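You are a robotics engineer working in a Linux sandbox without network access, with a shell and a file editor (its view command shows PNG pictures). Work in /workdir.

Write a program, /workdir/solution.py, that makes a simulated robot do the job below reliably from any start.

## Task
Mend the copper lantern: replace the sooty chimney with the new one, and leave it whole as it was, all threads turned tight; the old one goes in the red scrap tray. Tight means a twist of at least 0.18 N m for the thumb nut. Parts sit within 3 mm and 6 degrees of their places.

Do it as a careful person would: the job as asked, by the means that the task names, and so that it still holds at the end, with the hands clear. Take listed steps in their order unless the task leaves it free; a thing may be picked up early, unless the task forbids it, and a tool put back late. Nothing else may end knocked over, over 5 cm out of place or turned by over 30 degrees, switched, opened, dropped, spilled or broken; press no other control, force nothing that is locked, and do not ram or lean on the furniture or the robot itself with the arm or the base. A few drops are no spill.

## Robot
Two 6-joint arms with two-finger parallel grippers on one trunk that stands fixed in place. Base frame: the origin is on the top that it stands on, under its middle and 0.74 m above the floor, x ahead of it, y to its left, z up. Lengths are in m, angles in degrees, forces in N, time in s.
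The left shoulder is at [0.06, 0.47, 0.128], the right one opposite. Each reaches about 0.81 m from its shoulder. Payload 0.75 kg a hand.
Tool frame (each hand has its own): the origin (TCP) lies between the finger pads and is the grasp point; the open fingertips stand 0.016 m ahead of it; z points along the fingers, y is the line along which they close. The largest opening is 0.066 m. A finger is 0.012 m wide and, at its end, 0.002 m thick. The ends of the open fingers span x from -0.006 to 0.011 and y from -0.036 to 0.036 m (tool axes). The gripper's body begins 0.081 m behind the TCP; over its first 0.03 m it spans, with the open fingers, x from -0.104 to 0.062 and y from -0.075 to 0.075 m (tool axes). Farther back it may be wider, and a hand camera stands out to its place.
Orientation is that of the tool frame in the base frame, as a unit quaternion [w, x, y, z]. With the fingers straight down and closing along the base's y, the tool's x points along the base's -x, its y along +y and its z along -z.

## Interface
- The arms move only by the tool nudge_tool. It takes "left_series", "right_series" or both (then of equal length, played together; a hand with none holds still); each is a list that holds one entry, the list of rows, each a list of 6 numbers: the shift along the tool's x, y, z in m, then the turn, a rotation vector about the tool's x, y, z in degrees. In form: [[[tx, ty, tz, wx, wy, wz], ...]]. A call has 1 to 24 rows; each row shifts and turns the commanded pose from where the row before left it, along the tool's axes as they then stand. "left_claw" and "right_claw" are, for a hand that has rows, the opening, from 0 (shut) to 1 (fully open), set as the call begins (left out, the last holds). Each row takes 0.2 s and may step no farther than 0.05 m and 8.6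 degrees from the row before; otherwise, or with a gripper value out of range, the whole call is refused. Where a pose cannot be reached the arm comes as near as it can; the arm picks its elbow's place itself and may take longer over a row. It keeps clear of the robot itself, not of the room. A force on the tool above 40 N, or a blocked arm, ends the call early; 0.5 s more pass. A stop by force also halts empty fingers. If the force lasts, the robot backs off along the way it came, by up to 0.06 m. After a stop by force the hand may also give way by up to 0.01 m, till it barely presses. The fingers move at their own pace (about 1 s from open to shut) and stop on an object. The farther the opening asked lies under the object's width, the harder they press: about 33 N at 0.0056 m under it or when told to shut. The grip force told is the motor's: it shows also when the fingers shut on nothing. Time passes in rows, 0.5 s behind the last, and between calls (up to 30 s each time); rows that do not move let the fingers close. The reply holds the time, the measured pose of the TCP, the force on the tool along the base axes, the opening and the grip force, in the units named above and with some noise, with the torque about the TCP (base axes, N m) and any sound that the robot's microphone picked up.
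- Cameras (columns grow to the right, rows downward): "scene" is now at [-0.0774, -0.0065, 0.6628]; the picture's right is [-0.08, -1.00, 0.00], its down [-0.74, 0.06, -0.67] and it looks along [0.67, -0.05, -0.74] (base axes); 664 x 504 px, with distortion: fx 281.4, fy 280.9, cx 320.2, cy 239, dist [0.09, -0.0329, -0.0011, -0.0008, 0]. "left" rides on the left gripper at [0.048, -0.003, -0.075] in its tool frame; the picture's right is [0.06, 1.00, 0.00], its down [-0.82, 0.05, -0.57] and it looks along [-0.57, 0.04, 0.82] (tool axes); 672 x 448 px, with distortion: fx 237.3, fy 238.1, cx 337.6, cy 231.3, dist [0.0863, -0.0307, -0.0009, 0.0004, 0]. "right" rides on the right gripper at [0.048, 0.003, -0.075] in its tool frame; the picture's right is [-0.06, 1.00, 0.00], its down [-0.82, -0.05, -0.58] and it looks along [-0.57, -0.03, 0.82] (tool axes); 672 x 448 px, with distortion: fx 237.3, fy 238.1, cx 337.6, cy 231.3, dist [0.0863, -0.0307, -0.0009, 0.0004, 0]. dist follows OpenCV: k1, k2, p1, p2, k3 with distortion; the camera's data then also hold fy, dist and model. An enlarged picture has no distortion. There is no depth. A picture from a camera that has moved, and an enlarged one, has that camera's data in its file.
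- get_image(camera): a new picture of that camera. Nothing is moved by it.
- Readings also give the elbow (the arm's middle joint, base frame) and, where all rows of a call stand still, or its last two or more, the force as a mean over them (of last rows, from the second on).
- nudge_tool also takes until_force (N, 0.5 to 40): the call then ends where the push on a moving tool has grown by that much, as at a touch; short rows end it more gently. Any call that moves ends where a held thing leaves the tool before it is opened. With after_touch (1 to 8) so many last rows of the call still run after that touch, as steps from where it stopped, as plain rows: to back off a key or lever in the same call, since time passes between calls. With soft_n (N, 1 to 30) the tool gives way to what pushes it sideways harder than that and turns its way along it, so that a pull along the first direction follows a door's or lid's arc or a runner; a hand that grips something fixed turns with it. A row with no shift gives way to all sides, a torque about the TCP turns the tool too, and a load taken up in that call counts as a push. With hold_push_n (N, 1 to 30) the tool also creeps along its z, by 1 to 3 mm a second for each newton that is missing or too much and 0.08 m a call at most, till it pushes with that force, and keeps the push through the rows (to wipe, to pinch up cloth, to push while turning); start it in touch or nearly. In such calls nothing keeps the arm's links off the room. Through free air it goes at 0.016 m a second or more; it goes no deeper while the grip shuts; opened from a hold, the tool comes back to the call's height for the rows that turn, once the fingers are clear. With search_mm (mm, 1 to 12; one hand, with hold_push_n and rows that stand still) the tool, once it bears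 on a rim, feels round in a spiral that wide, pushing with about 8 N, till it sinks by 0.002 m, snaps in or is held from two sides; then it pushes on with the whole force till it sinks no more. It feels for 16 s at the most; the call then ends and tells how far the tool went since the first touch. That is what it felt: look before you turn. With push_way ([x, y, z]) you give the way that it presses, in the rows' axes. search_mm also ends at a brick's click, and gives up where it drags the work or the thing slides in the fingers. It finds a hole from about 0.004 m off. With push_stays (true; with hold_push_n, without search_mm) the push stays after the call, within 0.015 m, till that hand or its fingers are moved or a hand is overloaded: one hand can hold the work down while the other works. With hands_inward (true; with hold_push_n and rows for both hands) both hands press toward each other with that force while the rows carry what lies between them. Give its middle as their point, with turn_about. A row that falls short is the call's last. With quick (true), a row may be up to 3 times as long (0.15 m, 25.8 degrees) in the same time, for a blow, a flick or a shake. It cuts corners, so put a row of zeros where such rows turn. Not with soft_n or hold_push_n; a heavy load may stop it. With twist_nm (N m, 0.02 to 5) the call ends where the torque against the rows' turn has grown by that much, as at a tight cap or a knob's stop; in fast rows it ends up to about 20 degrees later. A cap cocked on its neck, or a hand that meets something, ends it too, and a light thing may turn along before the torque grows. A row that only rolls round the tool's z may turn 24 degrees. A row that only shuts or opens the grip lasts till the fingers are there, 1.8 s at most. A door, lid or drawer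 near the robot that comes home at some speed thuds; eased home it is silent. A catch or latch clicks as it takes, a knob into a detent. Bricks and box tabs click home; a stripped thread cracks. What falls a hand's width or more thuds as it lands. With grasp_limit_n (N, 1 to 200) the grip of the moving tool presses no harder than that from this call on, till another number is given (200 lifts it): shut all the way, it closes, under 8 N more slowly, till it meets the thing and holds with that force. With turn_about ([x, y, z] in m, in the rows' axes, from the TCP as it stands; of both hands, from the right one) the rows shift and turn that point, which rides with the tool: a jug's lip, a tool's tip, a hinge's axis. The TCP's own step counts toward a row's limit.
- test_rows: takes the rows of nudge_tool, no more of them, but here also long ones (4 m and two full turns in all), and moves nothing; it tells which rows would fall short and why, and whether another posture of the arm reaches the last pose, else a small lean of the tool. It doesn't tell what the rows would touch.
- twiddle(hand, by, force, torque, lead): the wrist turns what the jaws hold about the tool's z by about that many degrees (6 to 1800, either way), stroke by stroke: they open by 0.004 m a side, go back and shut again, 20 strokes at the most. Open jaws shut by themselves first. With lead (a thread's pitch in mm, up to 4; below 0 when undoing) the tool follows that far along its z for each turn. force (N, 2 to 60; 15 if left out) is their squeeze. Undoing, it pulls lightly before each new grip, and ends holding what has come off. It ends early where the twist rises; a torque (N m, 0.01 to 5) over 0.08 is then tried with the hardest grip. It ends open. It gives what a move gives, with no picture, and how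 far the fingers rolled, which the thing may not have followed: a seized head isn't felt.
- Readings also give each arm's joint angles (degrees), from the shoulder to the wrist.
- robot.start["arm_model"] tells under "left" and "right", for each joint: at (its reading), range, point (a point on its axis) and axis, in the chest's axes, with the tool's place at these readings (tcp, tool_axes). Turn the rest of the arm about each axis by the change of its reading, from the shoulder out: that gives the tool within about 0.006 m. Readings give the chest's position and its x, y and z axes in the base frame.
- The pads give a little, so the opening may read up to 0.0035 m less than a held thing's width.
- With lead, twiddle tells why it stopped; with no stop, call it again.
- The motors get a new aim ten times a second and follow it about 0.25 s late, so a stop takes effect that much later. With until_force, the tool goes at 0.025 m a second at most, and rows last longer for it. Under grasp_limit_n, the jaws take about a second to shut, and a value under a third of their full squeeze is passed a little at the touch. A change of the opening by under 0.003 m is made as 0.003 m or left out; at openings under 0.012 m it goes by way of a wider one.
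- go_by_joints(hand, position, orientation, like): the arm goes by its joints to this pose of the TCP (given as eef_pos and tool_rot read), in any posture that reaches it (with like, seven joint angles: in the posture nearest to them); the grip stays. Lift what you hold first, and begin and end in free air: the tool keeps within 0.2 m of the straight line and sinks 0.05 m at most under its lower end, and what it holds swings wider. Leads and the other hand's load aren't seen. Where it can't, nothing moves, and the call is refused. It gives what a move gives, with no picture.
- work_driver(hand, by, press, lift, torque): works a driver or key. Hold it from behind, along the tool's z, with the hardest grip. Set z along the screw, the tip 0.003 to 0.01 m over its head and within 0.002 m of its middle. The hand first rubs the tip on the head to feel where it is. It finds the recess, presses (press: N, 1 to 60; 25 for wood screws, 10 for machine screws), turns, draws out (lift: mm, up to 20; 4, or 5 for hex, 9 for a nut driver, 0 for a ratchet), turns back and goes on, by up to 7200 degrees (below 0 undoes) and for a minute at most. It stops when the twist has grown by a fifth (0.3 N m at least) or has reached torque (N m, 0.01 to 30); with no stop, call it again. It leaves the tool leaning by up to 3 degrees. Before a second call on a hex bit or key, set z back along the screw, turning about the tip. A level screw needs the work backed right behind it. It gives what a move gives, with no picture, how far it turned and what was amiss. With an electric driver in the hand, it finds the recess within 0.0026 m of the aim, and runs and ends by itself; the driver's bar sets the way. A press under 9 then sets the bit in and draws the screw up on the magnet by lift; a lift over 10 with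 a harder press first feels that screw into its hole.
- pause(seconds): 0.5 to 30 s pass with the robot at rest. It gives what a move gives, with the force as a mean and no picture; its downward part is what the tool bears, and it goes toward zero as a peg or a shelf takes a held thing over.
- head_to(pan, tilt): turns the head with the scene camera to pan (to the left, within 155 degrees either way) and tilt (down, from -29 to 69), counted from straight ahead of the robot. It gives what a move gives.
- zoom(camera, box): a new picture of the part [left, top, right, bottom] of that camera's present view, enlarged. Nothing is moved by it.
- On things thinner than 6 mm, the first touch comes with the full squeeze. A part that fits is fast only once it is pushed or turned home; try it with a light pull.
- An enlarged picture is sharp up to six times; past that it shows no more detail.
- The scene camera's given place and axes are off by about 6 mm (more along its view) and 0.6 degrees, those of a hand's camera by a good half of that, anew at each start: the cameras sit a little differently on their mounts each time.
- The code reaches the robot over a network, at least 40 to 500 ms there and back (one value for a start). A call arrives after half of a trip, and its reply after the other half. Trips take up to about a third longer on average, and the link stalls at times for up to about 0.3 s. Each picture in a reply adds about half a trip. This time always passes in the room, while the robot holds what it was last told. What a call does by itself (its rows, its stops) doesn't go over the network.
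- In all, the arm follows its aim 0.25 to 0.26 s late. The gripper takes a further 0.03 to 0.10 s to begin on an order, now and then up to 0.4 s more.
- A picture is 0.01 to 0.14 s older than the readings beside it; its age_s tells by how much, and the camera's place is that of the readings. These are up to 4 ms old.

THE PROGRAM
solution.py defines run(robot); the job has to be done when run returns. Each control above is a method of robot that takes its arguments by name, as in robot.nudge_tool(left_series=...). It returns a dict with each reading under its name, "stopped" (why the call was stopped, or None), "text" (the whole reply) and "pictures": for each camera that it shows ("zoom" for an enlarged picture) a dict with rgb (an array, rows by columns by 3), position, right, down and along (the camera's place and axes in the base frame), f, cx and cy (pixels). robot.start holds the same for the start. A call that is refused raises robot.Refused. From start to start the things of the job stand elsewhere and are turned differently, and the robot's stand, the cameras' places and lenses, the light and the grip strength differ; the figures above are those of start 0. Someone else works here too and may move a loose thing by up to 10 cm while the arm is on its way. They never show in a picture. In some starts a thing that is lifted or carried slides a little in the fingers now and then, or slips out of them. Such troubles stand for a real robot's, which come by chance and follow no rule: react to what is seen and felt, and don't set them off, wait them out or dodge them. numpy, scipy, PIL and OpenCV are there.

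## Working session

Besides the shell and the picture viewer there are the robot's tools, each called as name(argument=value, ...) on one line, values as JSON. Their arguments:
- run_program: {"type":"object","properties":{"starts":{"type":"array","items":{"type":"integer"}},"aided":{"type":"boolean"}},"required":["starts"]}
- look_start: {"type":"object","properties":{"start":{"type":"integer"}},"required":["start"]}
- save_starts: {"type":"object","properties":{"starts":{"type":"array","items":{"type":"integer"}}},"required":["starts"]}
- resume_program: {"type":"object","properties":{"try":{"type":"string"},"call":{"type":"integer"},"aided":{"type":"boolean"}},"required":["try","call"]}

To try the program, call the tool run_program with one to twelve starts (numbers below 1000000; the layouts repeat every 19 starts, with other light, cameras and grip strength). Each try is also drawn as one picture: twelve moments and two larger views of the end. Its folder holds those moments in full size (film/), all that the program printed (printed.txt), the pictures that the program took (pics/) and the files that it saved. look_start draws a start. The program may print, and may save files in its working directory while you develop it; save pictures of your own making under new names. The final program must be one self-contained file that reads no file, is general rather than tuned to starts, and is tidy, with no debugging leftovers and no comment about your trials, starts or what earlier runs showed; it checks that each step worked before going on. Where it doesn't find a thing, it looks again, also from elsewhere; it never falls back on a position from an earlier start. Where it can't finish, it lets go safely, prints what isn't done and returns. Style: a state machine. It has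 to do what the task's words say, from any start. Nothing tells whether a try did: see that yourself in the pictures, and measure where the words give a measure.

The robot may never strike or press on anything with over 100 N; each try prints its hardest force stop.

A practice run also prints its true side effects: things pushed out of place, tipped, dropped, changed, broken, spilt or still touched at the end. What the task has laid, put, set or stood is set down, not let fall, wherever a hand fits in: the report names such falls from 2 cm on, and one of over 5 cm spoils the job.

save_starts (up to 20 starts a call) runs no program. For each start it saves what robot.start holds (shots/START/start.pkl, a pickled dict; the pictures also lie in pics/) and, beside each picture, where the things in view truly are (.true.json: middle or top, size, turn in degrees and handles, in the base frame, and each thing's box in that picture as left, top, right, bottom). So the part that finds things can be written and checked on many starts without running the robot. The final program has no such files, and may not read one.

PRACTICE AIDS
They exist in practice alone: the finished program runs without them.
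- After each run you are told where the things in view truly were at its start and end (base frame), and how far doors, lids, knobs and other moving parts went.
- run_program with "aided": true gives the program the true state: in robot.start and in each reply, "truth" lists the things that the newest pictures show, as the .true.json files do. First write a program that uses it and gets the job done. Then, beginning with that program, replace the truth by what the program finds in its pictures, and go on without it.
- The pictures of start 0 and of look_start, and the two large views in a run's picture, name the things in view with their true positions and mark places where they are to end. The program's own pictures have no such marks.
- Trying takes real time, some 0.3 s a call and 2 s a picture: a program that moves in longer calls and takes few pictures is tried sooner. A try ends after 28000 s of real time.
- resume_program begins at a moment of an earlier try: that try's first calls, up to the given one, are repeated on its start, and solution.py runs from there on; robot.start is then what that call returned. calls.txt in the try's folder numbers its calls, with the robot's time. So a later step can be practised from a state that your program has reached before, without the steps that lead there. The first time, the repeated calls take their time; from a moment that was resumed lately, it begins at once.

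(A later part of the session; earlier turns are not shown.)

```bash
cd /workdir && sed -n 1,340p src/f_hand.py
```

```text
from e_world import *
# ----------------------------------------------------------------------------
# A hand: it looks, finds its way, picks, places and turns nuts
# ----------------------------------------------------------------------------

PITCH, THREAD, LEDGE = 1 * MM, 6 * MM, 5 * MM
STROKE = 300 * DEG
SNUG, TIGHT, FULL_TWIST = 0.06, 0.19, 0.235
WRIST_STIFFNESS = 0.18 / DEG
LEVERS = np.array([0.5, 0.5, 0.35, 0.2, 0.2, 0.08])


class Route:
    """The way of a hand, opened to that width, to a target. What it holds is carried low and not over other things."""

    def __init__(self, hand, target, width):
        self.hand, self.width, self.obstacles = hand, width, hand.obstacles(hand.held)
        self.ends = [hand.joints, hand.joints_for(target, near=False)]
        self.end_rooms = [self.room(joints) for joints in self.ends]
        if self.end_rooms[1] < 2 * MM:
            raise Trouble("there is no room for the hand")

    def room(self, joints):
        body, held = self.hand.body(joints, self.width), self.hand.held
        return clearance(body + ([(held.shape, body[0][1] @ held.local)] if held else []), self.obstacles)

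    def spare(self, joints, wanted):
        """The room in a posture beyond what is wanted; less will do near an end that has less."""
        least = (room - 1.5 * MM + 6 * wanted * norm(LEVERS * (joints - end)) for room, end in zip(self.end_rooms, self.ends))
        return self.room(joints) - min(wanted, *least)

    def clear(self, a, b, wanted):
        length, middle = norm(LEVERS * (b - a)), (a + b) / 2
        spare = self.spare(middle, wanted)
        safe = max(spare, 3 * MM)
        if spare < 0 or 2 * safe > length:
            return spare >= 0
        return self.clear(a, middle - (b - a) * safe / length, wanted) and self.clear(middle + (b - a) * safe / length, b, wanted)

    def stops(self, joints):
        """Postures above and around this one."""
        chain = self.hand.chain
        tool = chain.forward(joints)
        side = np.cross(unit((tool[:3, 3] - chain.shoulder) * FLAT), UP)
        around = [0 * side] + [rot(UP * k * np.pi / 4) @ side * away for away in (0.05, 0.10, 0.16) for k in range(8)]
        for place in (tool[:3, 3] + shift + up * UP for up in (0.008, 0.05, 0.11, 0.18, 0.25) for shift in around):
            tries = (chain.inverse(pose(place, rot(side * lean * DEG) @ tool[:3, :3])) for lean in (0, 12, 25))
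            yield from [joints for joints in tries if joints is not None][:1]

    def costs(self, stops):
        """The cost of going straight from each of these postures to each other one."""
        hand = self.hand
        costs = 0.12 + np.linalg.norm(LEVERS * (stops - stops[:, None]), axis=2)
        if hand.held:
            places = np.array([(hand.chain.forward(joints) @ hand.held.local)[:3, 3] for joints in stops])
            on_way = np.linspace(places[:, None], places[None], 17)[1::2]
            radius = np.linalg.norm(hand.held.shape.points[:, :2], axis=1).mean() + 25 * MM
            beside = ground_plan(self.obstacles).query(on_way[..., :2], eps=0.2, distance_upper_bound=radius)[0]
            hazard = on_way[..., 2] / (30 * MM) + 10 * np.clip((radius - beside) / (20 * MM), 0, 1)
            costs += hazard.mean(0) * np.linalg.norm(places - places[:, None], axis=2)
        return costs

    def search(self, wanted):
        """The cheapest way found that keeps that much room, or None. A leg is only tested once a way needs it."""
        if not self.hand.held and self.clear(*self.ends, wanted):
            return self.ends[1:]
        stops = np.array(self.ends + [joints for end in self.ends for joints in self.stops(end) if self.spare(joints, wanted) > 0])
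        costs, clear = self.costs(stops), lru_cache(None)(lambda a, b: self.clear(stops[a], stops[b], wanted))
        for _ in range(400):
            onward = dijkstra(costs, indices=1, return_predecessors=True)[1]
            way = [0, onward[0]]
            while way[-1] > 1:
                way.append(onward[way[-1]])
            if way[-1] < 0:
                break
            a, b = next((leg for leg in zip(way, way[1:]) if not clear(*leg)), (0, 0))
            if a == b:
                return list(stops[way[1:]])
            costs[a, b] = costs[b, a] = np.inf
            costs[[a, b]] += 0.03 * (min(a, b) > 1)
        return None

    def postures(self):
        for wanted in (22 * MM, 13 * MM, 7 * MM):
            way = self.search(wanted)
            if way:
                return way
        raise Trouble("there is no clear way")


class Hand(Arm):
    known = True

    def __init__(self, robot, name, world):
        super().__init__(robot, name)
        self.world, self.held, self.other = world, None, None
        self.camera = Camera(robot, name)
        self.given = self.mount = inv(self.read) @ self.camera.lens.pose
        self.free_twists = []

    @property
    def pose(self):
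        return self.tool

    # Looking

    def fingers(self, tool, width, shapes=FINGERS):
        return [(shapes[side], tool @ pose([0, side * width / 2, 0])) for side in (-1, 1)]

    @property
    def lens(self):
        self.camera.lens.pose = self.tool @ self.mount
        return self.camera.lens

    def picture(self, points, margin):
        view = self.camera.picture(points, margin, self.lens)
        self.given, view.pose = inv(self.read) @ view.pose, self.tool @ self.mount
        return view

    def calibrate(self):
        """Finds where the camera sits on the hand from the fingertips in its picture."""
        edges = self.fingers(self.tool, self.width, FINGER_EDGES)
        view = self.picture(np.vstack([apply(T, shape.points) for shape, T in edges]), 8 * MM)
        view.pose = self.tool @ self.given
        motion, share = view.fit(edges, [], self.tool, [4 * MM] * 3 + [0.3 * DEG] * 3, search=10 * MM)
        if share < SEEN:
            raise Trouble("the hand's camera does not show the fingertips")
        self.mount = inv(self.tool) @ inv(motion) @ view.pose

    def look(self, part, search=4 * MM):
        """Measures a part, the lantern if it stands in that, and what the hand holds."""
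        world = self.world
        base = part.base or part
        group = world.group(base)
        view = self.picture(np.vstack([p.points for p in group + [self.held] if p]), search + 4 * MM)
        if self.held:
            self.fit_held(view)
        if world.cowl in group:
            group = [p for p in group if p.shape is not CHIMNEY]
        rods_hidden = self.held is world.yoke and part is world.foot
        if part.fallen:
            T, share = self.fit_part(view, part, pose(part.points.mean(0)), [search, search, 2 * MM] + [4 * DEG] * 3, search)
            part.put(T)
        else:
            share = self.fit_group(view, group, search, may_turn=not rods_hidden)
            if share > SEEN and not rods_hidden:
                share = self.fit_group(view, [p for p in group if p is base or not (p.play or p is part)], 2 * MM)
        if part is not base and share > SEEN:
            T, share = self.fit_part(view, part, part.pose, [2 * MM] * 3 + [0.5 * DEG, (0.5 if part.round else 3) * DEG, 3 * DEG], 6 * MM)
            part.put(inv(base.pose) @ T, base)
        if share < SEEN:
            part.doubted = True
            raise Trouble(f"the {part.name} is not where it was")
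        if self.seated(part):
            part.put(part.nearest_seat(), base)
            base.put(shifted(base.pose, (T - part.pose)[:3, 3] * FLAT))

    def fit_group(self, view, group, search, may_turn=True):
        """Fits parts as one body, trying several turns. Gives the share of their edges that were found."""
        others = self.world.shapes(without=group) + self.fingers(self.tool, self.width)
        tilt_by = (0.7 * DEG + search * 1.5) * (1 if group[0] is self.world.foot else 0.3)
        spread = [search, search, 1.5 * MM + search / 6, tilt_by, tilt_by, (1 * DEG + search * 4) * may_turn]
        if group[0] is self.world.tray:
            spread[2:5] = 0, 0, 0
        frame = pose(np.mean([apply(p.pose, p.shape.middle) for p in group], 0))
        turns = (-3, 0, 3) if may_turn and search > 6 * MM and not group[0].round else (0,)
        fits = []
        for turn in (0, 10, 20) if group[0].shape is NUT else turns:
            guess = frame @ upright([0, 0, 0], turn * DEG) @ inv(frame)
            motion, share = view.fit([(p.shape, guess @ p.pose) for p in group], others, frame, spread, search)
            fits.append((motion @ guess, share))
        motion, share = max(fits, key=lambda fit: fit[1])
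        if share > SEEN:
            self.adopt(group[0], motion)
            view.pose = self.tool @ self.mount
        return share

    def adopt(self, part, motion):
        """As the part stands level at a known height, the rest of its fitted motion is the hand's error."""
        seen = inv(self.tool) @ motion @ part.pose
        self.correct(seen[:3, 3], gap(motion @ part.pose, levelled(part.pose, motion))[2:5])
        part.put(levelled(part.pose, self.tool @ seen @ inv(part.pose)))

    def fit_part(self, view, part, frame, spread, search):
        """Fits one part alone, a nut from several turns and the yoke from several tilts. Gives its pose and share."""
        others = self.world.shapes(without=[part]) + self.fingers(self.tool, self.width)
        fits = []
        for turn in (0, -10, 10) if part.shape in (NUT, YOKE) else (0,):
            guess = part.pose @ pose(axes=rot(turn * DEG * np.eye(3)[2 if part.round else 1]))
            motion, share = view.fit([(part.shape, guess)], others, frame, spread, search)
            fits.append((motion @ guess, share - 0.03 * (turn != 0)))
        return max(fits, key=lambda fit: fit[1])

    def fit_held(self, view):
        part = self.held
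        spread = [2 * MM, 0.5 * MM, 2 * MM, 1 * DEG, 3 * DEG, (5 if part.shape is NUT else 1) * DEG]
        T, share = self.fit_part(view, part, self.tool @ PINCH, spread, 6 * MM)
        if share > SEEN:
            part.put(inv(self.tool) @ T, self)

    # Finding its way

    def outward(self, place):
        return bearing(place[:3, 3] - self.chain.shoulder)

    def body(self, joints, width):
        tool, points, axes = self.chain.links(joints)
        along = unit(points[4] - points[2])
        forearm = pose(points[2], np.array([np.cross(axes[4], along), axes[4], along]).T)
        return [(PALM, tool), (FOREARM, forearm)] + self.fingers(tool, width)

    def obstacles(self, part):
        """All that is in the way of the hand while it handles that part."""
        things = self.world.shapes(self.world.group(part) if part else ())
        robot = [(MAST, np.eye(4)), (ARM_BASE, pose(self.chain.shoulder * FLAT))]
        return things + robot + self.other.body(self.other.joints, self.other.width)

    def travel(self, target, opening=None):
        """Goes to a pose by a way that keeps clear of everything known."""
        self.move_on()
        for joints in Route(self, target, max(self.width, opening or 0)).postures():
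            self.sweep(joints, opening=opening)

    def stance(self, part, place, lean, lift):
        """The cost and the yaw of the best way to grip, with that lean, a part that is at place.

        The camera faces outward if it can, but toward the lantern to put a nut on, so that it sees the rod.
        """
        obstacles, floor = self.obstacles(part), self.world.level(place[:3, 3]) - 6 * MM
        options = []
        for yaw in np.arange(0, 360, 10 if part.round else 180) * DEG:
            tool = place @ part.grasp(yaw, lean)
            tools = [shifted(tool, 6 * MM * UP), shifted(tool, (lift + 14 * MM) * UP), self.hover(part, tool)]
            spare = min(self.chain.spare_reach(T) for T in tools)
            turn = abs(wrap(bearing(np.cross(tool[:3, 1], UP)) - self.outward(place)))
            if (12 if self.held else 18) * MM < spare < 0.35 and turn < 155 * DEG:
                if part.shape is NUT and self.held and lift:
                    turn = abs(wrap(bearing(-tool[:3, 0]) - bearing((self.world.foot.pose - place)[:3, 3]))) + 0.3 * turn
                options.append((0.2 * turn + 0.04 / spare, yaw, tools))
        best = (np.inf, 0.0)
        for cost, yaw, tools in sorted(options, key=lambda option: option[0]):
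            if cost > best[0]:
                break
            room = FAR
            for joints in (self.chain.inverse(T) for T in tools):
                if room > 4 * MM:
                    room = 0 if joints is None else min(room, clearance(self.body(joints, part.opening), obstacles, floor))
            if room > 4 * MM:
                best = min(best, (cost + max(0.0, 0.03 / room - 1.5), yaw))
        return best

    def can_stoop(self, tool, part):
        """Whether the hand has the reach and the room to handle a part low down in that pose."""
        obstacles, floor = self.obstacles(part), self.world.level(tool[:3, 3])
        for T in (tool, self.hover(part, tool), shifted(tool, 25 * MM * UP)):
            joints = self.chain.inverse(T)
            if joints is None or min(*(joints - self.chain.low), *(self.chain.high - joints), abs(joints[4]) / 4) < 4 * DEG:
                return False
            body = self.body(joints, part.opening)
            if clearance(body[:2], obstacles, floor) < 8 * MM or clearance(body[2:], obstacles, floor) < 1 * MM:
                return False
        return True

    def hover(self, part, tool, above=15 * MM):
        """The pose behind a grasp in which the fingertips stand that far above the part."""
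        return tool @ pose([0, 0, -max(min(part.shape.top - part.grip, 1.7 * part.width), 8 * MM) - 2 * MM - above])

    # Picking and placing

    def creep(self, target, step=2.5 * MM, firm=3.5 * MM, led=False):
        """Inches up or down the vertical through the target, or as the rods lead. False if something bears."""
        way = np.sign(target[2, 3] - self.tool[2, 3])
        ahead = 0.0
        for _ in range(60):
            before, height = self.joints, self.tool[2, 3]
            left = way * (target[2, 3] - height)
            if left < 0.8 * MM:
                return True
            asked = ahead + min(step if ahead == 0 else step / 2, left)
            self.inch(pose([*(self.tool if led else target)[:2, 3], height + way * asked], target))
            gone = way * (self.tool[2, 3] - height)
            ahead = asked - max(gone, 0)
            if ahead > firm or (way < 0 and ahead > 1.5 * MM and self.force[2] > 9):
                break
            if abs(gone) > 0.5 * asked:
                self.learn(before)
                ahead = 0.0
        return False

    def touch_down(self, target):
        """Sinks until something bears, and once more in case the joints only stuck. False if nothing does."""
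        return not (self.creep(target) or self.creep(target))

    def wiggle(self, reach=3 * MM):
        """Rocks the wrist so that the fingertips sweep to and fro, in one level direction after another, and twist."""
        rates = self.chain.jacobian(self.joints, PINCH[:3, 3])[[0, 1, 5], 3:]
        moves = [reach * (np.sin(k * np.pi / 4) * rot(UP * (k // 8) * 75 * DEG)[:, 0] + 7 * np.sin(k * np.pi * 5 / 24) * UP)
                 for k in range(1, 49)]
        self.send([self.aim + np.r_[0, 0, 0, np.linalg.solve(rates, move)] for move in moves])

    def shut(self, part, squeeze):
        self.relax(4, opening=0, grasp_limit_n=squeeze)
        if not self.feels(part):
            part.doubted = part.base is None
            raise Trouble(f"the fingers missed the {part.name}")

    def feels(self, part):
        return abs(self.width + 0.5 * MM - part.width) < 3 * MM

    def above_seat(self, part, side=1):
        """How far the highest side of a part (with side -1, its lowest) is above its seat."""
        miss = inv(self.world.foot.pose @ part.seat) @ part.pose
        return miss[2, 3] + side * (np.sin(tilt(miss)) * part.width / 2 if part.round else abs(miss[2, 0]) * ROD_X * MM)

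    def seated(self, part):
        """Whether a part is in its place in the lantern, a nut anywhere on its thread."""
        limit = {YOKE: LEDGE / 2, NUT: THREAD + 3.3 * MM}.get(part.shape, 3.3 * MM)
        return part.base is self.world.foot and norm(gap(part.seat, part.local)[:2]) < 5 * MM and self.above_seat(part) < limit

    def seize(self, part, grasp):
        """Closes in on a part by sight and grips it; grasp() is the pose for that."""
        self.travel(self.hover(part, grasp()), part.opening)
        self.look(part, 20 * MM)
        self.settle(self.hover(part, grasp(), 3 * MM), 1.2 * MM, 2 * MM, 4)
        self.look(part)
        self.settle(grasp() @ pose([0, 0, -2 * MM]), 1.5 * MM, 3 * MM, 2)
        self.settle(grasp(), 0.8 * MM, 1 * MM, 3)
        self.shut(part, part.squeeze)

    def at_rod(self, place):
        """The pose for gripping the nearer rod of a lantern at place, low down so that a pull does not tip it."""
        off = wrap(self.outward(place) - bearing(place[:3, 0]), np.pi)
        rod = upright(place[:3, 3], self.outward(place) - off) @ pose([-ROD_X * MM, 0, 0])
        return rod @ self.world.foot.grasp(np.clip(off, -35 * DEG, 35 * DEG), 75 * DEG)

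    def pull(self, goal):
        """Draws the lantern, which is too heavy to lift, over the board to goal."""
        foot = self.world.foot
        step = inv(foot.pose) @ goal
        self.seize(foot, lambda: self.at_rod(foot.pose))
```

```bash
cd /workdir && sed -n 341,700p src/f_hand.py
```

```text
        self.slide(step)
        self.release(foot)

    def push(self, goal):
        """Pushes the lantern over the board to goal, with both open fingertips against its foot."""
        foot = self.world.foot
        way = gap(np.eye(4), inv(foot.pose) @ goal)
        step = upright(way[:3], np.clip(way[5], -10 * DEG, 10 * DEG))
        touch = upright([0, 0, 0], bearing(step[:3, 3])) @ pose([-58 * MM, 0, 26 * MM], fingers_down(0, 58 * DEG)) @ inv(PINCH)
        back = -unit(step[:3, 3])
        self.travel(foot.pose @ shifted(touch, 30 * MM * back + 15 * MM * UP), WIDEST)
        self.look(foot, 25 * MM)
        self.settle(foot.pose @ shifted(touch, 6 * MM * back), 2 * MM, 2 * MM, 4)
        self.glide(foot.pose @ touch)
        self.slide(step)
        self.glide(shifted(self.tool, 30 * MM * foot.pose[:3, :3] @ back + 15 * MM * UP))

    def slide(self, step):
        """Takes the lantern along by step, a motion in its own frame. What the load does to the joints is not kept."""
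        foot = self.world.foot
        sag, play = self.sag.copy(), self.play.copy()
        start, target = self.tool, foot.pose @ step @ inv(foot.pose) @ self.tool
        for share in (0.1, 0.2, 0.35, 0.55, 0.8, 1, 1):
            if norm(gap(self.tool, target)[:2]) > 5 * MM:
                self.glide(between(start, target, share), 5 * MM)
        self.sag, self.play = sag, play
        foot.put(levelled(foot.pose, self.tool @ inv(start)))
        self.relax()

    def pick(self, part, yaw, lean):
        first = bearing(part.pose[:3, 1])
        self.pick_up(part, lambda: part.pose @ part.grasp(yaw + (first - bearing(part.pose[:3, 1])) * part.round, lean))

    def gather(self, part):
        """Picks up a fallen part across its axis, with the fingers coming from its top as nearly as they can."""
        axis = part.pose[:3, 2]

        def grasp(axes):
            point = apply(part.pose, part.grip * UP)
            point[2] = max(point[2] - 3 * MM, self.world.level(point) + 6.5 * MM)
            return pose(point, rot(np.cross(axis, part.pose[:3, 2])) @ axes) @ inv(PINCH)

        def cost(axes):
            off_axis, lean = np.arccos(np.clip(-axes[:, 2] @ np.array([axis, UP]).T, -1, 1))
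            turn = abs(wrap(bearing(np.cross(axes[:, 1], UP)) - self.outward(part.pose)))
            return off_axis + 2 * max(0.0, lean - 36 * DEG) + 2 * abs(axes[2, 1]) + 0.05 * turn

        ways = [part.pose[:3, :3] @ fingers_down(yaw * DEG, lean * DEG)
                for yaw in range(90, 450, 10 if part.round else 180) for lean in range(-180, 180, 5)]
        way = next((axes for axes in sorted(ways, key=cost) if axes[2, 2] < -0.4 and self.can_stoop(grasp(axes), part)), None)
        if way is None:
            raise Trouble(f"the hand cannot get at the fallen {part.name}")
        self.pick_up(part, lambda: grasp(way))

    def pick_up(self, part, grasp):
        self.seize(part, grasp)
        in_lantern = part.base is self.world.foot
        part.put(inv(self.tool) @ part.pose, self)
        self.held = part
        if in_lantern:
            self.draw_off()
        else:
            self.settle(shifted(self.tool, 10 * MM * UP), 3 * MM, 2.5 * MM, 4)

    def draw_off(self):
        """Lifts the held part clear of the lantern; if it is stuck, lets go of it where it was."""
        part, foot = self.held, self.world.foot
        start, local, height = self.tool, inv(foot.pose) @ part.pose, self.above_seat(part, -1)
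        free = shifted(start, (max(part.entry - height, 0) + 3 * MM) * UP)
        if not self.creep(free, 3.5 * MM, 7 * MM, led=part.shape is YOKE) and part.shape is YOKE:
            self.wiggle()
            self.creep(free, 3.5 * MM, 7 * MM, led=True)
        self.look(foot, 6 * MM)
        if self.above_seat(part, 0) < min(height + part.entry, 2 * part.entry - 4 * MM) / 2 + 1 * MM:
            self.creep(start, led=True)
            self.let_go(local, foot)
            raise Trouble(f"the {part.name} does not come off")
        self.settle(shifted(start, (max(part.lift - height, 0) + 10 * MM) * UP), 3 * MM, 2.5 * MM, 4)

    def place(self, goal, yaw, base=None):
        """Sets the held part down at goal, a pose on base, with the hand turned by yaw in the goal's frame."""
        part, foot = self.held, self.world.foot

        def tool(height):
            grasp = inv(part.local)
            spin = yaw - bearing(np.cross(grasp[:3, 1], UP))
            spin -= 0 if part.round else wrap(spin, np.pi)
            return shifted((base.pose if base else np.eye(4)) @ goal @ upright([0, 0, 0], spin) @ grasp, height * UP)

        if base is foot:
            (self.thread if part.shape is YOKE else self.insert)(tool)
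            self.let_go(upright((inv(foot.pose) @ part.pose)[:3, 3] * FLAT + goal[2, 3] * UP + THREAD * (part.shape is NUT) * UP), foot)
            return
        self.travel(tool((part.lift if base else 0) + 14 * MM))
        if base and self.lens.shows(base.points).mean() > 0.75:
            self.look(base, 25 * MM)
        else:
            self.fit_held(self.picture(part.points, 10 * MM))
        if base:
            self.settle(tool(part.lift + 8 * MM), 4 * MM, 7 * MM, 2)
            self.glide(tool(12 * MM))
        if not self.touch_down(tool(-14 * MM)) or self.tool[2, 3] > tool(12 * MM)[2, 3]:
            raise Trouble(f"the {part.name} does not touch down where it should")
        floor = (base.pose @ goal if base else goal)[2, 3]
        self.let_go(upright([*part.pose[:2, 3], floor], bearing(part.pose[:3, 0])), None)

    def insert(self, tool):
        """Lowers the held part into its seat, feeling around if it meets the rim; tool(height) is the pose for that."""
        part, foot = self.held, self.world.foot
        rest = THREAD * (part.shape is NUT)
        self.travel(tool(part.lift + 14 * MM))
        self.look(foot, 15 * MM)
        if part.lift > part.entry:
            self.settle(tool(part.lift + 5 * MM), 1.2 * MM, 3 * MM, 4)
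            self.settle(tool(part.entry + 10 * MM), 2 * MM, 4 * MM, 2)
        for misses in range(14):
            radius = np.sqrt(max(misses - 0.5, 0)) * 1.2 * MM
            aside = foot.pose[:3, :3] @ (rot(UP * 2.4 * misses)[:, 0] * [radius, 0.55 * radius, 0])
            self.enter(lambda height: shifted(tool(height), aside))
            self.creep(shifted(tool(rest - 4 * MM), aside))
            self.look(foot)
            if self.above_seat(part) < rest + 0.45 * (part.entry - rest):
                return
            self.creep(shifted(self.tool, 3 * MM * UP), 3.5 * MM, 7 * MM)
        raise Trouble(f"the {part.name} does not go into its place")

    def enter(self, tool):
        """Lines the held part up by sight just above the rim of its seat, and lowers it a little past that."""
        entry = self.held.entry
        self.settle(tool(entry + 4 * MM), 0.8 * MM, 1.5 * MM, 4)
        self.look(self.world.foot)
        self.settle(tool(entry + 2.5 * MM), 0.35 * MM, 1 * MM, 5)
        self.creep(tool(entry - 2 * MM), 1.5 * MM)

    def thread(self, tool):
        """Wiggles the held yoke onto the rods and past the ledge where their threads end.

        As it hides the rods, it is first held crosswise to see how they stand to the cowl, which then stands in for them.
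        """
        yoke, foot = self.held, self.world.foot
        above = tool(yoke.lift + 14 * MM)
        self.travel(above @ upright([0, 0, 0], np.copysign(90 * DEG, -self.joints_for(above, near=False)[5])))
        self.look(self.world.cowl, 15 * MM)
        self.sweep(self.joints_for(tool(yoke.lift + 12 * MM)))
        self.look(foot, 10 * MM)
        self.enter(tool)
        for reach in (3 * MM, 5 * MM):
            self.wiggle(reach)
            self.lower(tool(yoke.entry - 5 * MM))
            self.look(foot)
            if self.above_seat(yoke) < yoke.entry - 1.5 * MM:
                break
        else:
            self.draw_off()
            raise Trouble("the yoke does not go onto the rods")
        for height in (LEDGE - 3 * MM, -2 * MM):
            self.lower(tool(height))
            self.wiggle()

    def lower(self, target):
        if target[2, 3] < self.tool[2, 3]:
            self.creep(target, led=True)

    def shake_down(self, yoke):
        """Grips the yoke toward its higher end and wiggles that past the ledge."""
        foot = self.world.foot
        spot = pose(apply(yoke.local, [np.clip(yoke.local[2, 0] / (3 * DEG), -1, 1) * 28 * MM, 0, 0]))
        yaw = np.pi * (abs(wrap(bearing(foot.pose[:3, 0]) - self.outward(foot.pose))) > 90 * DEG)
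        self.seize(yoke, lambda: foot.pose @ spot @ yoke.grasp(yaw, 0))
        self.lower(shifted(self.tool, -3 * MM * UP))
        self.wiggle()
        self.relax()
        self.release(yoke)

    def let_go(self, local, base):
        """Notes where the held part now stands and releases it."""
        part, self.held = self.held, None
        part.put(local, base)
        self.relax()
        self.release(part)

    def release(self, part):
        self.relax(opening=part.opening)
        self.glide(self.hover(part, self.tool))

    def back_off(self):
        """Gets clear after a mishap, keeping hold of a part that is still between the fingers."""
        self.jump(self.joints - USUAL_SAG)
        if self.held and not self.feels(self.held):
            self.held.put(None)
            self.held = None
        if not self.held:
            self.relax(opening=max(self.width + 10 * MM * (self.squeeze > 3), 30 * MM))
        rise = min(0.25 - self.tool[2, 3], 40 * MM + (self.held.lift if self.held else 0))
        for way in (UP if self.held else -self.tool[:3, 2], unit(UP - unit(self.tool[:3, 3] - self.chain.shoulder))):
            target = shifted(self.tool, rise * way)
            if rise > 0 and self.chain.inverse(target) is not None:
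                self.glide(target, 8 * MM)
                break

    def unload(self, spots):
        """Lowers the held part onto one of these spots, as nearly upright as the hand can hold it there, and lets go."""
        part, options = self.held, []
        for rank, spot in enumerate(spots):
            for turn in np.radians([0, 50, -50, 100, -100, 150, -150]):
                for lean in np.radians(range(-60, 76, 3)):
                    axes = fingers_down(self.outward(spot) + turn, lean) @ part.local[:3, :3]
                    slope = abs(wrap(tilt(axes), np.pi)) if part.shape in (CHIMNEY, GLOBE) else tilt(axes)
                    tool = shifted(part.shape.resting(axes), spot[:3, 3]) @ inv(part.local)
                    options.append((slope + 0.15 * abs(turn) + 0.03 * rank, tool))
        for _, tool in sorted(options, key=lambda option: option[0]):
            if self.can_stoop(tool, part):
                self.travel(shifted(tool, 20 * MM * UP))
                self.touch_down(shifted(tool, -5 * MM * UP))
                self.let_go(None, None)
                return
        raise Trouble(f"there is no room to set the {part.name} down")

    # Turning nuts

    def at_nut(self, nut, turn=0.0, firm=False):
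        """The pose for gripping a nut on its rod: on the wrist's axis for long strokes, mid-pad for firm ones."""
        tool = pose(nut.pose[:3, 3] + nut.grip * UP, fingers_down(self.outward(nut.pose) + turn)) @ inv(PINCH)
        return tool if firm else tool @ pose([PINCH[0, 3], 0, -1 * MM])

    def visit(self, nut):
        self.travel(self.hover(nut, self.at_nut(nut)), nut.opening)
        self.look(nut, 15 * MM)
        self.settle(self.hover(nut, self.at_nut(nut), 0), 1.5 * MM, 2 * MM, 3)
        self.look(nut)

    def grip_nut(self, nut, turn, squeeze, firm=False):
        """Rolls the open fingers round the nut to that turn, centres them on it by sight and shuts them."""
        self.roll(self.joints_for(self.at_nut(nut, turn))[5] - self.joints[5])
        T, share = self.fit_part(self.picture(nut.points, 12 * MM), nut, nut.pose, [3 * MM, 3 * MM, 0, 0, 0, 5 * DEG], 7 * MM)
        if share < SEEN:
            raise Trouble("the thumb nut is not between the fingers")
        foot = self.world.foot
        foot.put(shifted(foot.pose, (T - nut.pose)[:3, 3] * FLAT))
        self.settle(self.at_nut(nut, turn, firm), 0.8 * MM, 1.2 * MM, 4)
        self.shut(nut, squeeze)

    def turn_nut(self, nut, angle, firm=False):
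        """Turns the gripped nut clockwise by angle. Gives the twist against that, with the wrist's friction."""
        if firm:
            start, count = self.chain.forward(self.aim) @ PINCH, int(np.ceil(abs(angle) / (7 * DEG)))
            self.send([self.chain.inverse(start @ upright([0, 0, 0], angle * (k + 1) / count) @ inv(PINCH)) for k in range(count)])
        else:
            self.roll(angle)
        height = min(self.above_seat(nut) - PITCH * angle / (2 * np.pi), THREAD)
        nut.put(nut.seat @ upright(height * UP, bearing(nut.local[:3, 0]) - angle), nut.base)
        return np.sign(angle) * (self.torque[2] + WRIST_STIFFNESS * (self.aim[5] - self.joints[5])) / 2

    def unscrew(self, nut):
        """Turns a nut up to the end of its thread."""
        self.visit(nut)
        height = self.above_seat(nut)
        if height < 2 * MM:
            height = 0.0
            self.grip_nut(nut, -30 * DEG, 60, firm=True)
            self.turn_nut(nut, -60 * DEG, firm=True)
            self.relax(opening=nut.opening)
        for _ in range(max(2, int(np.ceil((THREAD + 0.6 * PITCH - height) / PITCH * 2 * np.pi / STROKE)))):
            self.grip_nut(nut, -STROKE / 2, 12)
            self.turn_nut(nut, -STROKE)
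            self.relax(opening=nut.opening)
        self.leave(nut)

    def run_down(self, nut):
        """Turns a nut down with a light grip. It stops short of the yoke, which would rock under a single nut."""
        self.visit(nut)
        height = self.above_seat(nut)
        way = THREAD if height > THREAD - 1.3 * MM else height - 0.8 * MM
        for _ in range(round(way / PITCH * 2 * np.pi / STROKE)):
            self.grip_nut(nut, STROKE / 2, 12)
            self.inch(shifted(self.tool, -0.7 * MM * UP))
            self.turn_nut(nut, STROKE / 2 - 6 * DEG)
            self.free_twists.append(self.turn_nut(nut, 6 * DEG))
            self.turn_nut(nut, STROKE / 2)
            self.relax(opening=nut.opening)
        self.leave(nut)
        if self.above_seat(nut) > THREAD - 1.3 * MM:
            raise Trouble("a thumb nut does not take on its thread")

    def tighten(self, nut):
        """Turns a nut on with a firm grip until it takes the full twist or slips in the fingers. Gives the twist reached."""
        self.visit(nut)
        for _ in range(24):
            self.grip_nut(nut, 30 * DEG, 60, firm=True)
            twists, turned, done = [SNUG], 0, False
            while turned < 60 and not done:
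                step = 8 if max(twists[-2:]) < SNUG else 3
                twists.append(self.turn_nut(nut, step * DEG, firm=True) - np.median(self.free_twists))
                turned += step
                slips = max(twists) > 0.8 * TIGHT and twists[-1] < 0.6 * max(twists)
                done = slips or np.mean(twists[-2:]) > FULL_TWIST
            self.relax()
            self.relax(opening=nut.opening)
            if done:
                break
        self.leave(nut)
        return max(twists)

    def leave(self, nut):
        self.glide(self.hover(nut, self.tool))
        self.roll(self.joints_for(self.at_nut(nut))[5] - self.joints[5])
        self.look(nut, 8 * MM)
```

```bash
cd /workdir && cat src/g_job.py
```

```text
from f_hand import *
# ----------------------------------------------------------------------------
# The job
# ----------------------------------------------------------------------------

MOST_STEPS, MOST_TRIES = 160, 5


class State(Enum):
    PREPARE = auto()
    SURVEY = auto()
    UNLOAD = auto()
    DECIDE = auto()
    STAND_UP = auto()
    DRAW_NEAR = auto()
    TAKE_OFF = auto()
    SET_ASIDE = auto()
    SCRAP = auto()
    PUT_ON = auto()
    SEAT_YOKE = auto()
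    RUN_DOWN = auto()
    TIGHTEN = auto()
    PUT_BACK = auto()
    CHECK = auto()
    RECOVER = auto()
    GIVE_UP = auto()
    END = auto()


class Job:
    """The state machine. Each state is a method that gives the next state; most go back to DECIDE."""

    def __init__(self, robot):
        self.robot, self.world = robot, World()
        self.head = Camera(robot, "scene")
        self.hand, other = (Hand(robot, name, self.world) for name in ("right", "left"))
        self.hand.other, other.other = other, self.hand
        self.ready, self.yoke_gauged = False, True
        self.home = None
        self.tightened, self.awkward = [], []
        self.troubles = Counter()

    def run(self, state=State.PREPARE):
        steps = 0
        while state is not State.END:
            steps += 1
            try:
                state = getattr(self, state.name.lower())() if steps < MOST_STEPS else self.give_up()
            except (Trouble, self.robot.Refused) as trouble:
                print(f"{state.name}: {trouble}")
                self.troubles[str(trouble)] += 1
                hopeless = self.troubles[str(trouble)] >= MOST_TRIES or sum(self.troubles.values()) >= 5 * MOST_TRIES
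                state = State.GIVE_UP if hopeless else State.RECOVER

    # States

    def prepare(self):
        """Takes both arms out of the head's view, finds the board and readies the arm that is nearer to it."""
        hands = self.hand, self.hand.other
        for hand in hands:
            self.park(hand)
        boards = (find_board(self.turn_head(pan)) for pan in (0, -35, 35))
        self.world.board = next((board for board in boards if board is not None), None)
        if self.world.board is None:
            raise Trouble("the work board is not in sight")
        self.hand = min(hands, key=lambda hand: norm(hand.chain.shoulder - self.world.board[:3, 3]))
        self.hand.jump(self.hand.joints)
        self.hand.calibrate()
        self.ready = True
        return State.SURVEY

    def survey(self):
        """Finds all loose things anew: with the head, and what that misses with the hand's camera from several sides."""
        world, hand, foot = self.world, self.hand, self.world.foot
        self.park(hand)
        sought = [part for part in world.parts if (part.base is None or part.doubted) and part is not hand.held]
        strays = [part for part in sought if part.entry and (part.doubted or not part.known)]
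        for part in sought:
            part.put(None)
        search = Search(world, self.head)
        seen = [part for part in sought if search.find(part)]
        if foot.known and not hand.held:
            self.inspect(seen)
            for part in strays:
                self.seek_in_lantern(part)
        for x in (0.0, 0.17, -0.17):
            if not all(part.known for part in sought):
                self.overlook(apply(world.board, [x, 0, 0]), 0.33, 0.13)
                search = Search(world, hand, hand.fingers(hand.tool, hand.width))
                for part in sought:
                    if not part.known:
                        search.find(part)
        for part in sought:
            if not part.known and part is not world.old:
                raise Trouble(f"the {part.name} is nowhere to be seen")
        if hand.held:
            return State.UNLOAD
        for part in strays:
            if part.known and part.base is None:
                self.examine(part)
        return State.DECIDE

    def unload(self):
        self.set_aside()
        return State.SURVEY

    def decide(self):
        world, held = self.world, self.hand.held
        self.glance()
        part, in_the_way = self.next_part()
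        slack = self.next_slack()
        if held and (in_the_way or held not in (part, world.old)):
            return State.SET_ASIDE
        if held:
            return State.PUT_ON if held is part else State.SCRAP
        if self.next_fallen():
            return State.STAND_UP
        if world.yoke.base is world.foot and not self.yoke_gauged:
            return State.SEAT_YOKE
        if (part or slack) and not self.handy(world.foot.pose, 32 * MM):
            return State.DRAW_NEAR
        if in_the_way:
            return State.TAKE_OFF
        if world.old.base is world.foot or (world.old.known and not world.scrapped and part is not world.new):
            return State.SCRAP
        if self.next_high():
            return State.RUN_DOWN
        if part:
            return State.PUT_ON
        if slack:
            return State.TIGHTEN
        return State.PUT_BACK if self.away() else State.CHECK

    def stand_up(self):
        """Turns a fallen part toward upright and lets it settle; one that lies upside down takes several rounds."""
        part = self.next_fallen()
        self.examine(part)
        if not part.fallen:
            return State.DECIDE
        self.hand.gather(part)
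        self.empty_hand()
        return State.SURVEY

    def draw_near(self):
        """Slides the lantern to a nearby free place within good reach, out of the way to the farthest thing."""
        world, hand = self.world, self.hand
        start, obstacles = world.foot.pose, hand.obstacles(world.foot)
        far = unit(max(((p.pose[:3, 3] - hand.chain.shoulder) * FLAT for p in (world.new, world.tray)), key=norm))

        def turn(shift):
            """How far the lantern may swing round as it trails the rod by which it is pulled."""
            return abs(wrap(bearing(shift) - bearing(start[:3, 0]), np.pi)) * (1 - np.exp(-norm(shift) / (ROD_X * MM)))

        def cost(shift):
            off_line = abs(np.cross(far, start[:3, 3] + shift - hand.chain.shoulder)[2])
            return norm(shift) + 0.3 * turn(shift) ** 2 + 2 * max(0.0, 25 * MM - off_line)

        def room(place):
            joints = hand.chain.inverse(hand.at_rod(place) @ pose([0, 0, -15 * MM]))
            if joints is None:
                return 0.0
            return clearance(hand.body(joints, world.foot.opening) + [(FOOT, shifted(place, 20 * MM * UP))], obstacles)

        def free(shift):
            return (turn(shift) < 24 * DEG and self.handy(shifted(start, shift), 46 * MM) and world.inset(start[:3, 3] + shift) > 85 * MM
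                    and all(room(shifted(start, share * shift)) > (4 + 9 * share) * MM for share in (1, 0.75, 0.5, 0.25)))

        shift = next(filter(free, sorted(grid(0.3, 0.3, 5 * MM), key=cost)), None)
        if shift is None:
            raise Trouble("the lantern cannot be brought within reach")
        if self.home is None:
            self.home = start
        hand.pull(shifted(start, shift))
        return State.SURVEY

    def take_off(self):
        part = self.next_part()[1][-1]
        if part.shape is NUT:
            self.tightened.clear()
            self.hand.unscrew(part)
        return self.set_aside(part)

    def set_aside(self, part=None):
        part = part or self.hand.held
        if not self.move(part, self.spots(part)):
            self.empty_hand()
            raise Trouble(f"there is no good way to set the {part.name} aside")
        return State.DECIDE

    def scrap(self):
        return self.deliver(self.world.old, self.tray_spots(), self.world.tray)

    def put_on(self):
        part = self.next_part()[0]
        if part is self.world.yoke:
            self.yoke_gauged = False
        return self.deliver(part, [part.seat], self.world.foot)

    def seat_yoke(self):
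        """Makes sure that the yoke lies on the cowl, and does not hang on the ledge of a rod."""
        hand, yoke = self.hand, self.world.yoke
        self.gauge_yoke()
        for _ in range(4):
            if not hand.seated(yoke) and hand.above_seat(yoke) < 2 * LEDGE:
                hand.shake_down(yoke)
                self.gauge_yoke()
        self.yoke_gauged = True
        return State.DECIDE

    def run_down(self):
        self.hand.run_down(self.next_high())
        return State.DECIDE

    def tighten(self):
        nut = self.next_slack()
        if self.hand.tighten(nut) < TIGHT:
            raise Trouble("a thumb nut does not come tight")
        self.tightened.append(nut)
        return State.DECIDE

    def put_back(self):
        self.hand.push(self.home)
        return State.SURVEY

    def check(self):
        """Looks the finished work over."""
        self.survey()
        if not self.world.old.known:
            raise Trouble("the sooty chimney is nowhere to be seen")
        if self.undone():
            return State.DECIDE
        self.park(self.hand)
        print("The lantern is mended.")
        return State.END

    def recover(self):
        """Gets clear and looks around; a part that is still held is then set down and taken anew."""
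        self.hand.back_off()
        return State.SURVEY if self.ready else State.PREPARE

    def give_up(self):
        hand = self.hand
        for step in (hand.back_off, lambda: hand.held and self.set_aside(), self.empty_hand, lambda: self.park(hand)):
            try:
                step()
            except (Trouble, self.robot.Refused) as trouble:
                print(f"GIVE_UP: {trouble}")
        print("Not done: " + ("; ".join(self.undone()) or "the last check") + ".")
        return State.END

    # How far the work is

    def next_part(self):
        """The lowest part that is not in its place, and the parts that have to come off the lantern for it."""
        world = self.world
        stack = [world.new, world.globe, world.cowl, world.yoke]
        for k, part in enumerate(stack + world.nuts):
            if not self.hand.seated(part):
                over = (stack + world.nuts)[k:] if part in stack else [part]
                return part, [p for p in over if p.base is world.foot]
        return None, []

    def next_fallen(self):
        world = self.world
        return next((p for p in world.parts if p.known and p.fallen and not (p is world.old and world.scrapped)), None)

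    def next_high(self):
        """A nut that sits on its rod and has yet to be run down."""
        high = [nut for nut in self.world.nuts if self.hand.seated(nut) and self.hand.above_seat(nut) > 2.2 * MM]
        return high[0] if high and not self.tightened else None

    def next_slack(self):
        """The nut to tighten next: the higher one, the other, and the first once more, as the yoke settles."""
        slack = [nut for nut in self.world.nuts if nut not in self.tightened[-1:]]
        return max(slack, key=lambda nut: self.hand.seated(nut) and nut.local[2, 3]) if len(self.tightened) < 3 else None

    def away(self):
        foot = self.world.foot
        return self.home is not None and not (foot.known and norm(gap(foot.pose, self.home)[:2]) < 25 * MM)

    def undone(self):
        world = self.world
        left = [f"the {p.name} is not in its place" for p in [world.new] + world.parts[4:] if not self.hand.seated(p)]
        left += ["the thumb nuts are not tightened"] * (self.next_slack() is not None)
        left += ["the sooty chimney is not in the tray"] * (not world.scrapped)
        return left + ["the lantern is not back where it stood"] * self.away()

    # Looking around

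    def park(self, hand):
        hand.travel(pose(hand.chain.shoulder * FLAT + [0.22, 0, 0.36], fingers_down(0)))

    def turn_head(self, pan):
        self.robot.head_to(pan=pan, tilt=55)
        self.head.lens = View(self.robot.get_image(camera="scene")["pictures"]["scene"])
        return self.head.lens

    def overlook(self, place, height, short=0.0):
        """Takes the hand to that height over a place, or that far short of it."""
        hand = self.hand
        way = (place - hand.chain.shoulder) * FLAT
        reach = np.clip(norm(way) - short, 0.15, np.sqrt(0.565 ** 2 - (height + 0.08) ** 2))
        hand.travel(pose(place + height * UP + unit(way) * reach - way, fingers_down(bearing(way))))

    def inspect(self, seen):
        """Looks at the lantern from above, and corrects the head's camera and the places it saw by what that shows."""
        hand, foot = self.hand, self.world.foot
        before = foot.pose
        self.overlook(before[:3, 3], 0.235)
        hand.look(foot, 30 * MM)
        hand.look(foot)
        error = (foot.pose - before)[:3, 3]
        self.head.error = self.head.error + error
        self.world.board = shifted(self.world.board, error)
        for part in seen:
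            if part is not foot:
                part.put(shifted(part.pose, error))

    def examine(self, part):
        """Looks from close by at how a loose part lies."""
        hand = self.hand
        self.overlook(part.points.mean(0) * FLAT, 0.245, 0.09)
        Search(self.world, hand, hand.fingers(hand.tool, hand.width)).find(part)

    def seek_in_lantern(self, part):
        """Notes a part as being in the lantern if the hand's camera shows it at or on the rim of its seat."""
        hand, foot = self.hand, self.world.foot
        if any(np.allclose(other.seat, part.seat) and other.shape is part.shape for other in self.world.group(foot)):
            return
        elsewhere = part.local
        view = hand.picture(apply(foot.pose @ part.seat, part.shape.points), 20 * MM)
        fits = []
        for height in (0, part.entry / 2, part.entry):
            part.put(shifted(part.seat, height * UP), foot)
            fits.append(hand.fit_part(view, part, part.pose, [2 * MM] * 3 + [1 * DEG, 1 * DEG, 3 * DEG], 4 * MM))
        T, share = max(fits, key=lambda fit: fit[1])
        if share > 0.72:
            part.put(inv(foot.pose) @ T, foot)
        else:
            part.put(elsewhere)

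    def gauge_yoke(self):
        """Measures with the head, which sees them from the side, how high and how level the yoke sits on the rods."""
        world, foot, yoke = self.world, self.world.foot, self.world.yoke
        self.park(self.hand)
        view = self.head.picture(foot.points, 15 * MM)
        motion, share = view.fit([(FOOT, foot.pose), (COWL, world.cowl.pose)], world.shapes(without=[foot, world.cowl]),
                                 yoke.pose, [8 * MM] * 3 + [1 * DEG, 1 * DEG, 2 * DEG], 12 * MM)
        lantern, fits = motion @ foot.pose, []
        for height, slope in ((0, 0), (5, 0), (16, 0), (0, 5), (0, -5), (10, 7), (10, -7)):
            guess = lantern @ yoke.seat @ pose(height * MM * UP, rot([0, slope * DEG, 0]))
            shift, found = view.fit([(YOKE, guess)], [(FOOT, lantern)], guess,
                                    [0.5 * MM, 0.3 * MM, 3 * MM, 1 * DEG, 3 * DEG, 0.3 * DEG], 3 * MM, 1)
            fits.append((found, inv(lantern) @ shift @ guess))
        found, local = max(fits, key=lambda fit: fit[0])
        if min(share, found) < SEEN:
            yoke.doubted = share > SEEN
            raise Trouble("the yoke is not to be seen on the rods")
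        yoke.put(local, foot)
        if self.hand.seated(yoke):
            yoke.put(yoke.seat, foot)

    def glance(self):
        """Checks with the head that the loose things which it can see stand where they were."""
        hand = self.hand
        search = Search(self.world, self.head, hand.body(hand.joints, hand.width))
        for part in self.world.parts:
            if part.base is None and part.known and search.misses(part):
                search.find(part)

    # Moving parts

    def handy(self, place, spare):
        """Whether the hand reaches both nuts from straight above, with that much to spare, of a lantern at place."""
        return all(self.hand.chain.spare_reach(place @ nut.seat @ nut.grasp(0, 0)) > spare for nut in self.world.nuts)

    def spots(self, part):
        """Free places on the board within easy reach, the best first."""
        world = self.world
        taken = ground_plan(self.hand.obstacles(part))
        places = apply(world.board, grid(*BOARD_SIZE - 2 * (part.shape.radius * (not part.round) * 0.7 + 40 * MM), 15 * MM))
        room = taken.query(places[:, :2])[0] - np.linalg.norm(part.shape.points[:, :2], axis=1).max()
        reach = np.linalg.norm((places - self.hand.chain.shoulder) * FLAT, axis=1)
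        off_lantern = np.linalg.norm((places - world.foot.pose[:3, 3]) * FLAT, axis=1) if world.foot.known else np.inf
        off_mast = np.linalg.norm(places * FLAT, axis=1)
        way = np.linalg.norm((places - part.pose[:3, 3]) * FLAT, axis=1)
        cost = (abs(reach - 0.37) + 0.5 * way + 6 * np.maximum(0.06 - room, 0) + 4 * np.maximum(reach - 0.48, 0)
                + 3 * np.maximum(0.17 - off_lantern, 0) + 3 * np.maximum(0.2 - off_mast, 0))
        chosen = []
        for k in np.argsort(cost):
            if room[k] > 20 * MM and all(norm(places[k] - other) > 35 * MM for other in chosen + self.awkward):
                chosen.append(places[k])
        return [upright(place, self.hand.outward(pose(place))) for place in chosen[:12]]

    def tray_spots(self):
        """Places on the tray's floor, those that the board supports and that are nearest first."""
        tray = self.world.tray.pose

        def cost(place):
            place = apply(tray, place)
            return norm(place - self.hand.chain.shoulder) + 3 * max(0.0, 20 * MM - self.world.inset(place))

        return [pose(place + TRAY_FLOOR * UP) for place in sorted(grid(46 * MM, 20 * MM, 22 * MM), key=cost)[:4]]

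    def move(self, part, goals, base=None):
        """Picks a part up, or sets it down if it is held, for one of these poses on base, the earlier the better.

        Gives False if no grip suits both ends of its way.
        """
        hand, world = self.hand, self.world
        leans = np.radians(range(0, 11 if world.foot in (base, part.base) else 76, 5))
        if part.fallen:
            return False
        if hand.held:
            leans = [lean for lean in [np.arctan2(-part.local[0, 2], -part.local[2, 2])] if abs(lean) < leans[-1] + 8 * DEG]
        least, plan = np.inf, None
        for lean in leans:
            cost = 3 * lean + (lean > 2 * DEG)
            if cost < least:
                here, yaw = (0.0, None) if hand.held else hand.stance(part, part.pose, lean, part.lift if part.base else 0)
                for rank, goal in enumerate(goals):
                    if cost + here + 0.3 * rank < least:
                        there, turn = hand.stance(part, base.pose @ goal if base else goal, lean, part.lift if base else 0)
                        if cost + here + 0.3 * rank + there < least:
                            least, plan = cost + here + 0.3 * rank + there, (yaw, lean, goal, turn)
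        if plan:
            yaw, lean, goal, turn = plan
            if hand.held:
                hand.place(goal, turn, base)
                hand.look(part, 10 * MM)
            else:
                hand.pick(part, yaw, lean)
        return plan is not None

    def empty_hand(self):
        if self.hand.held:
            self.hand.unload(self.spots(self.hand.held)[:5])

    def deliver(self, part, goals, base):
        """Takes a part on toward a pose on base, by way of the board if one grip won't do."""
        if self.move(part, goals, base):
            return State.DECIDE
        if part.base is None:
            self.awkward.append(part.pose[:3, 3])
        return self.set_aside(part)


def run(robot):
    Job(robot).run()
```

```bash
cd /workdir && cat gremlin.py && cat full.py && ls dev && cat dev/glances.py dev/dv.py
```

```text
import sys; sys.path[:0]=['/workdir/dev']
from h import *
G=dict(doom=None,n=0)
def picked(A,r,part,grasp):
    G['doom']=G['rng'].uniform(.01,.36) if A.held and not part.fallen and G['rng'].random()<(.3 if G.get('last') is part else .6) else None
wrapm(Hand,'pick_up',picked)
follow=Arm.follow
def spoil(A,track,**o):
    if A.held and G['doom'] is not None and traceback.extract_stack()[-2].name=='sweep':
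        P=np.array([A.chain.forward(j)[:3,3] for j in [A.joints]+list(track)]); d=np.cumsum(np.linalg.norm(np.diff(P,axis=0),axis=1))
        if d[-1]>G['doom']:
            follow(A,track[:int(np.searchsorted(d,G['doom']))+1],**o); G['doom']=None; rng=G['rng']; turned=0
            if rng.random()<.45:
                for _ in range(20):
                    j=A.joints+np.r_[0,0,0,rng.uniform(-60,60),rng.uniform(-60,30),0]*DEG
                    if np.all((j>A.chain.low)&(j<A.chain.high)) and j[4]>15*DEG and A.joints[4]>15*DEG and min(A.room(A.joints+s*(j-A.joints),A.obstacles(A.held),A.width) for s in(.2,.4,.6,.8,1))>.008 and A.world.inset(A.chain.forward(j)[:3,3])>.06:
                        A.sweep(j); turned=1; break
            print('GREMLIN',A.held.name,(A.held.pose[:3,3]/MM).round(),'tilt',round(tilt(A.held.pose)/DEG),'off foot',round(norm((A.held.pose-A.world.foot.pose)[:2,3])/MM))
            G['last']=A.held; A.relax(3,opening=A.width+8*MM); A.relax(5,opening=0); G['n']+=1
            raise Trouble(f"gremlin {G['n']}")
        G['doom']-=d[-1]
    follow(A,track,**o)
Arm.follow=spoil
def run(robot):
    G.update(doom=None,n=0,rng=np.random.default_rng(int(robot.start['pictures']['scene']['rgb'].sum())))
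    robot,J=resume(robot); S['most']=24
    def stop(): raise AssertionError('enough')
    J.__class__.run_down=lambda J:stop()
    try: J.run(State.DECIDE if J.ready else State.PREPARE)
    except Exception: flush('end'); print(traceback.format_exc()[-1500:])
import sys; sys.path[:0]=['/workdir/dev']
from h import *
def run(robot):
    robot,J=resume(robot)
    try: J.run(State.DECIDE if J.ready else State.PREPARE)
    except Exception: flush('end'); print(traceback.format_exc()[-1500:])
__pycache__
bundle.py
dv.py
ed.py
exp.py
fit_all.py
fit_chim.py
fit_foot.py
fit_tray.py
glances.py
h.py
ident.py
kin.py
limit
mk.py
mk_fallen.py
mk_risk.py
mock.py
plot.py
rec.py
slide_test.py
sv.py
"""Head pictures of each DECIDE with the job's state and the truth."""
import sys; sys.path[:0]=['/workdir/src','/workdir/dev']
import glob,os,pickle,json
from g_job import *
import rec,b_shapes
from PIL import Image
class U(pickle.Unpickler):
    def persistent_load(s,n): return None if n=='robot' else eval(n)
def pictures(run):
    L=rec.log(os.path.basename(run))
    files=sorted((p for p in glob.glob(run+'/pics/*.png') if not os.path.basename(p).startswith('000')),key=lambda p:int(os.path.basename(p).split('_')[0]))
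    P=[(n,kw,dict(p),d.get('truth')) for n,(name,kw,d) in enumerate(L) if n for c,p in d['pictures'].items()]
    return L,{n:(kw,p,t,f) for (n,kw,p,t),f in zip(P,files[len(files)-len(P):])} if len(files)>=len(P) else {}
def glances(pat):
    for run in sorted(glob.glob('/workdir/runs/'+pat)):
        L,P=pictures(run)
        if L[0][2]['time']>1: continue
        for n in sorted(int(os.path.basename(f)[:-3]) for f in glob.glob(run+'/*.st')):
            if n+1 in P and P[n+1][0].get('camera')=='scene':
                kw,p,t,f=P[n+1]
                if abs(json.load(open(f[:-3]+'json'))['f']-p['f'])>0.2: continue
                try: J=U(open(f'{run}/{n}.st','rb')).load()
                except Exception as e: continue
                p['rgb']=np.array(Image.open(f).convert('RGB'))
                v=View(p); v.pose=shifted(v.pose,getattr(J.head,'error',np.zeros(3)))
                yield os.path.basename(run),n,J,v,{x['name']:x for x in (t['things'] if isinstance(t,dict) else t or [])}
import sys; sys.path[:0]=['/workdir/src','/workdir/dev']
from c_vision import *
import rec,time
from PIL import Image, ImageDraw
np.set_printoptions(suppress=True,linewidth=200,precision=2)
def rd(d,h):
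    q=d[h+'_tool_rot']; return pose(d[h+'_eef_pos'],Rotation.from_quat([q[1],q[2],q[3],q[0]]).as_matrix())
def draw(v,things,others=(),text='',img=None,col=(0,255,0)):
    im=v.rgb.copy() if img is None else img
    p,_=v.edge_points(things,others,spacing=4)
    for u in np.round(v.project(p)).astype(int): im[u[1],u[0]]=col
    if text: cv2.putText(im,text,(3,14),0,0.5,(255,255,0),1)
    return im
def sheet(ims,cols=2,sc=1,fn='/workdir/v/a.png'):
    ims=[cv2.resize(i,None,fx=sc,fy=sc,interpolation=cv2.INTER_AREA) if sc!=1 else i for i in ims]
    h=max(i.shape[0] for i in ims); w=max(i.shape[1] for i in ims)
    W=np.zeros((h*((len(ims)+cols-1)//cols),w*cols,3),np.uint8)
    for k,i in enumerate(ims): W[h*(k//cols):h*(k//cols)+i.shape[0],w*(k%cols):w*(k%cols)+i.shape[1]]=i
    Image.fromarray(W).save(fn)
import pickle,glob
def views(run):
    run=glob.glob(f'/workdir/runs/{run}*')[0]; f=open(run+'/views.pkl','rb'); V={}
    while True:
        try: d=pickle.load(f)
        except Exception: return V
        V[d['k']]=d
def mk(d,i=-1,moved=True):
    F=d['fits'][i]; P=inv(F['M'])@F['pose'] if moved else F['pose']
    return View(dict(rgb=cv2.imdecode(d['png'],1),f=d['f'],cx=d['centre'][0],cy=d['centre'][1],position=P[:3,3],right=P[:3,0],down=P[:3,1],along=P[:3,2]))
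```

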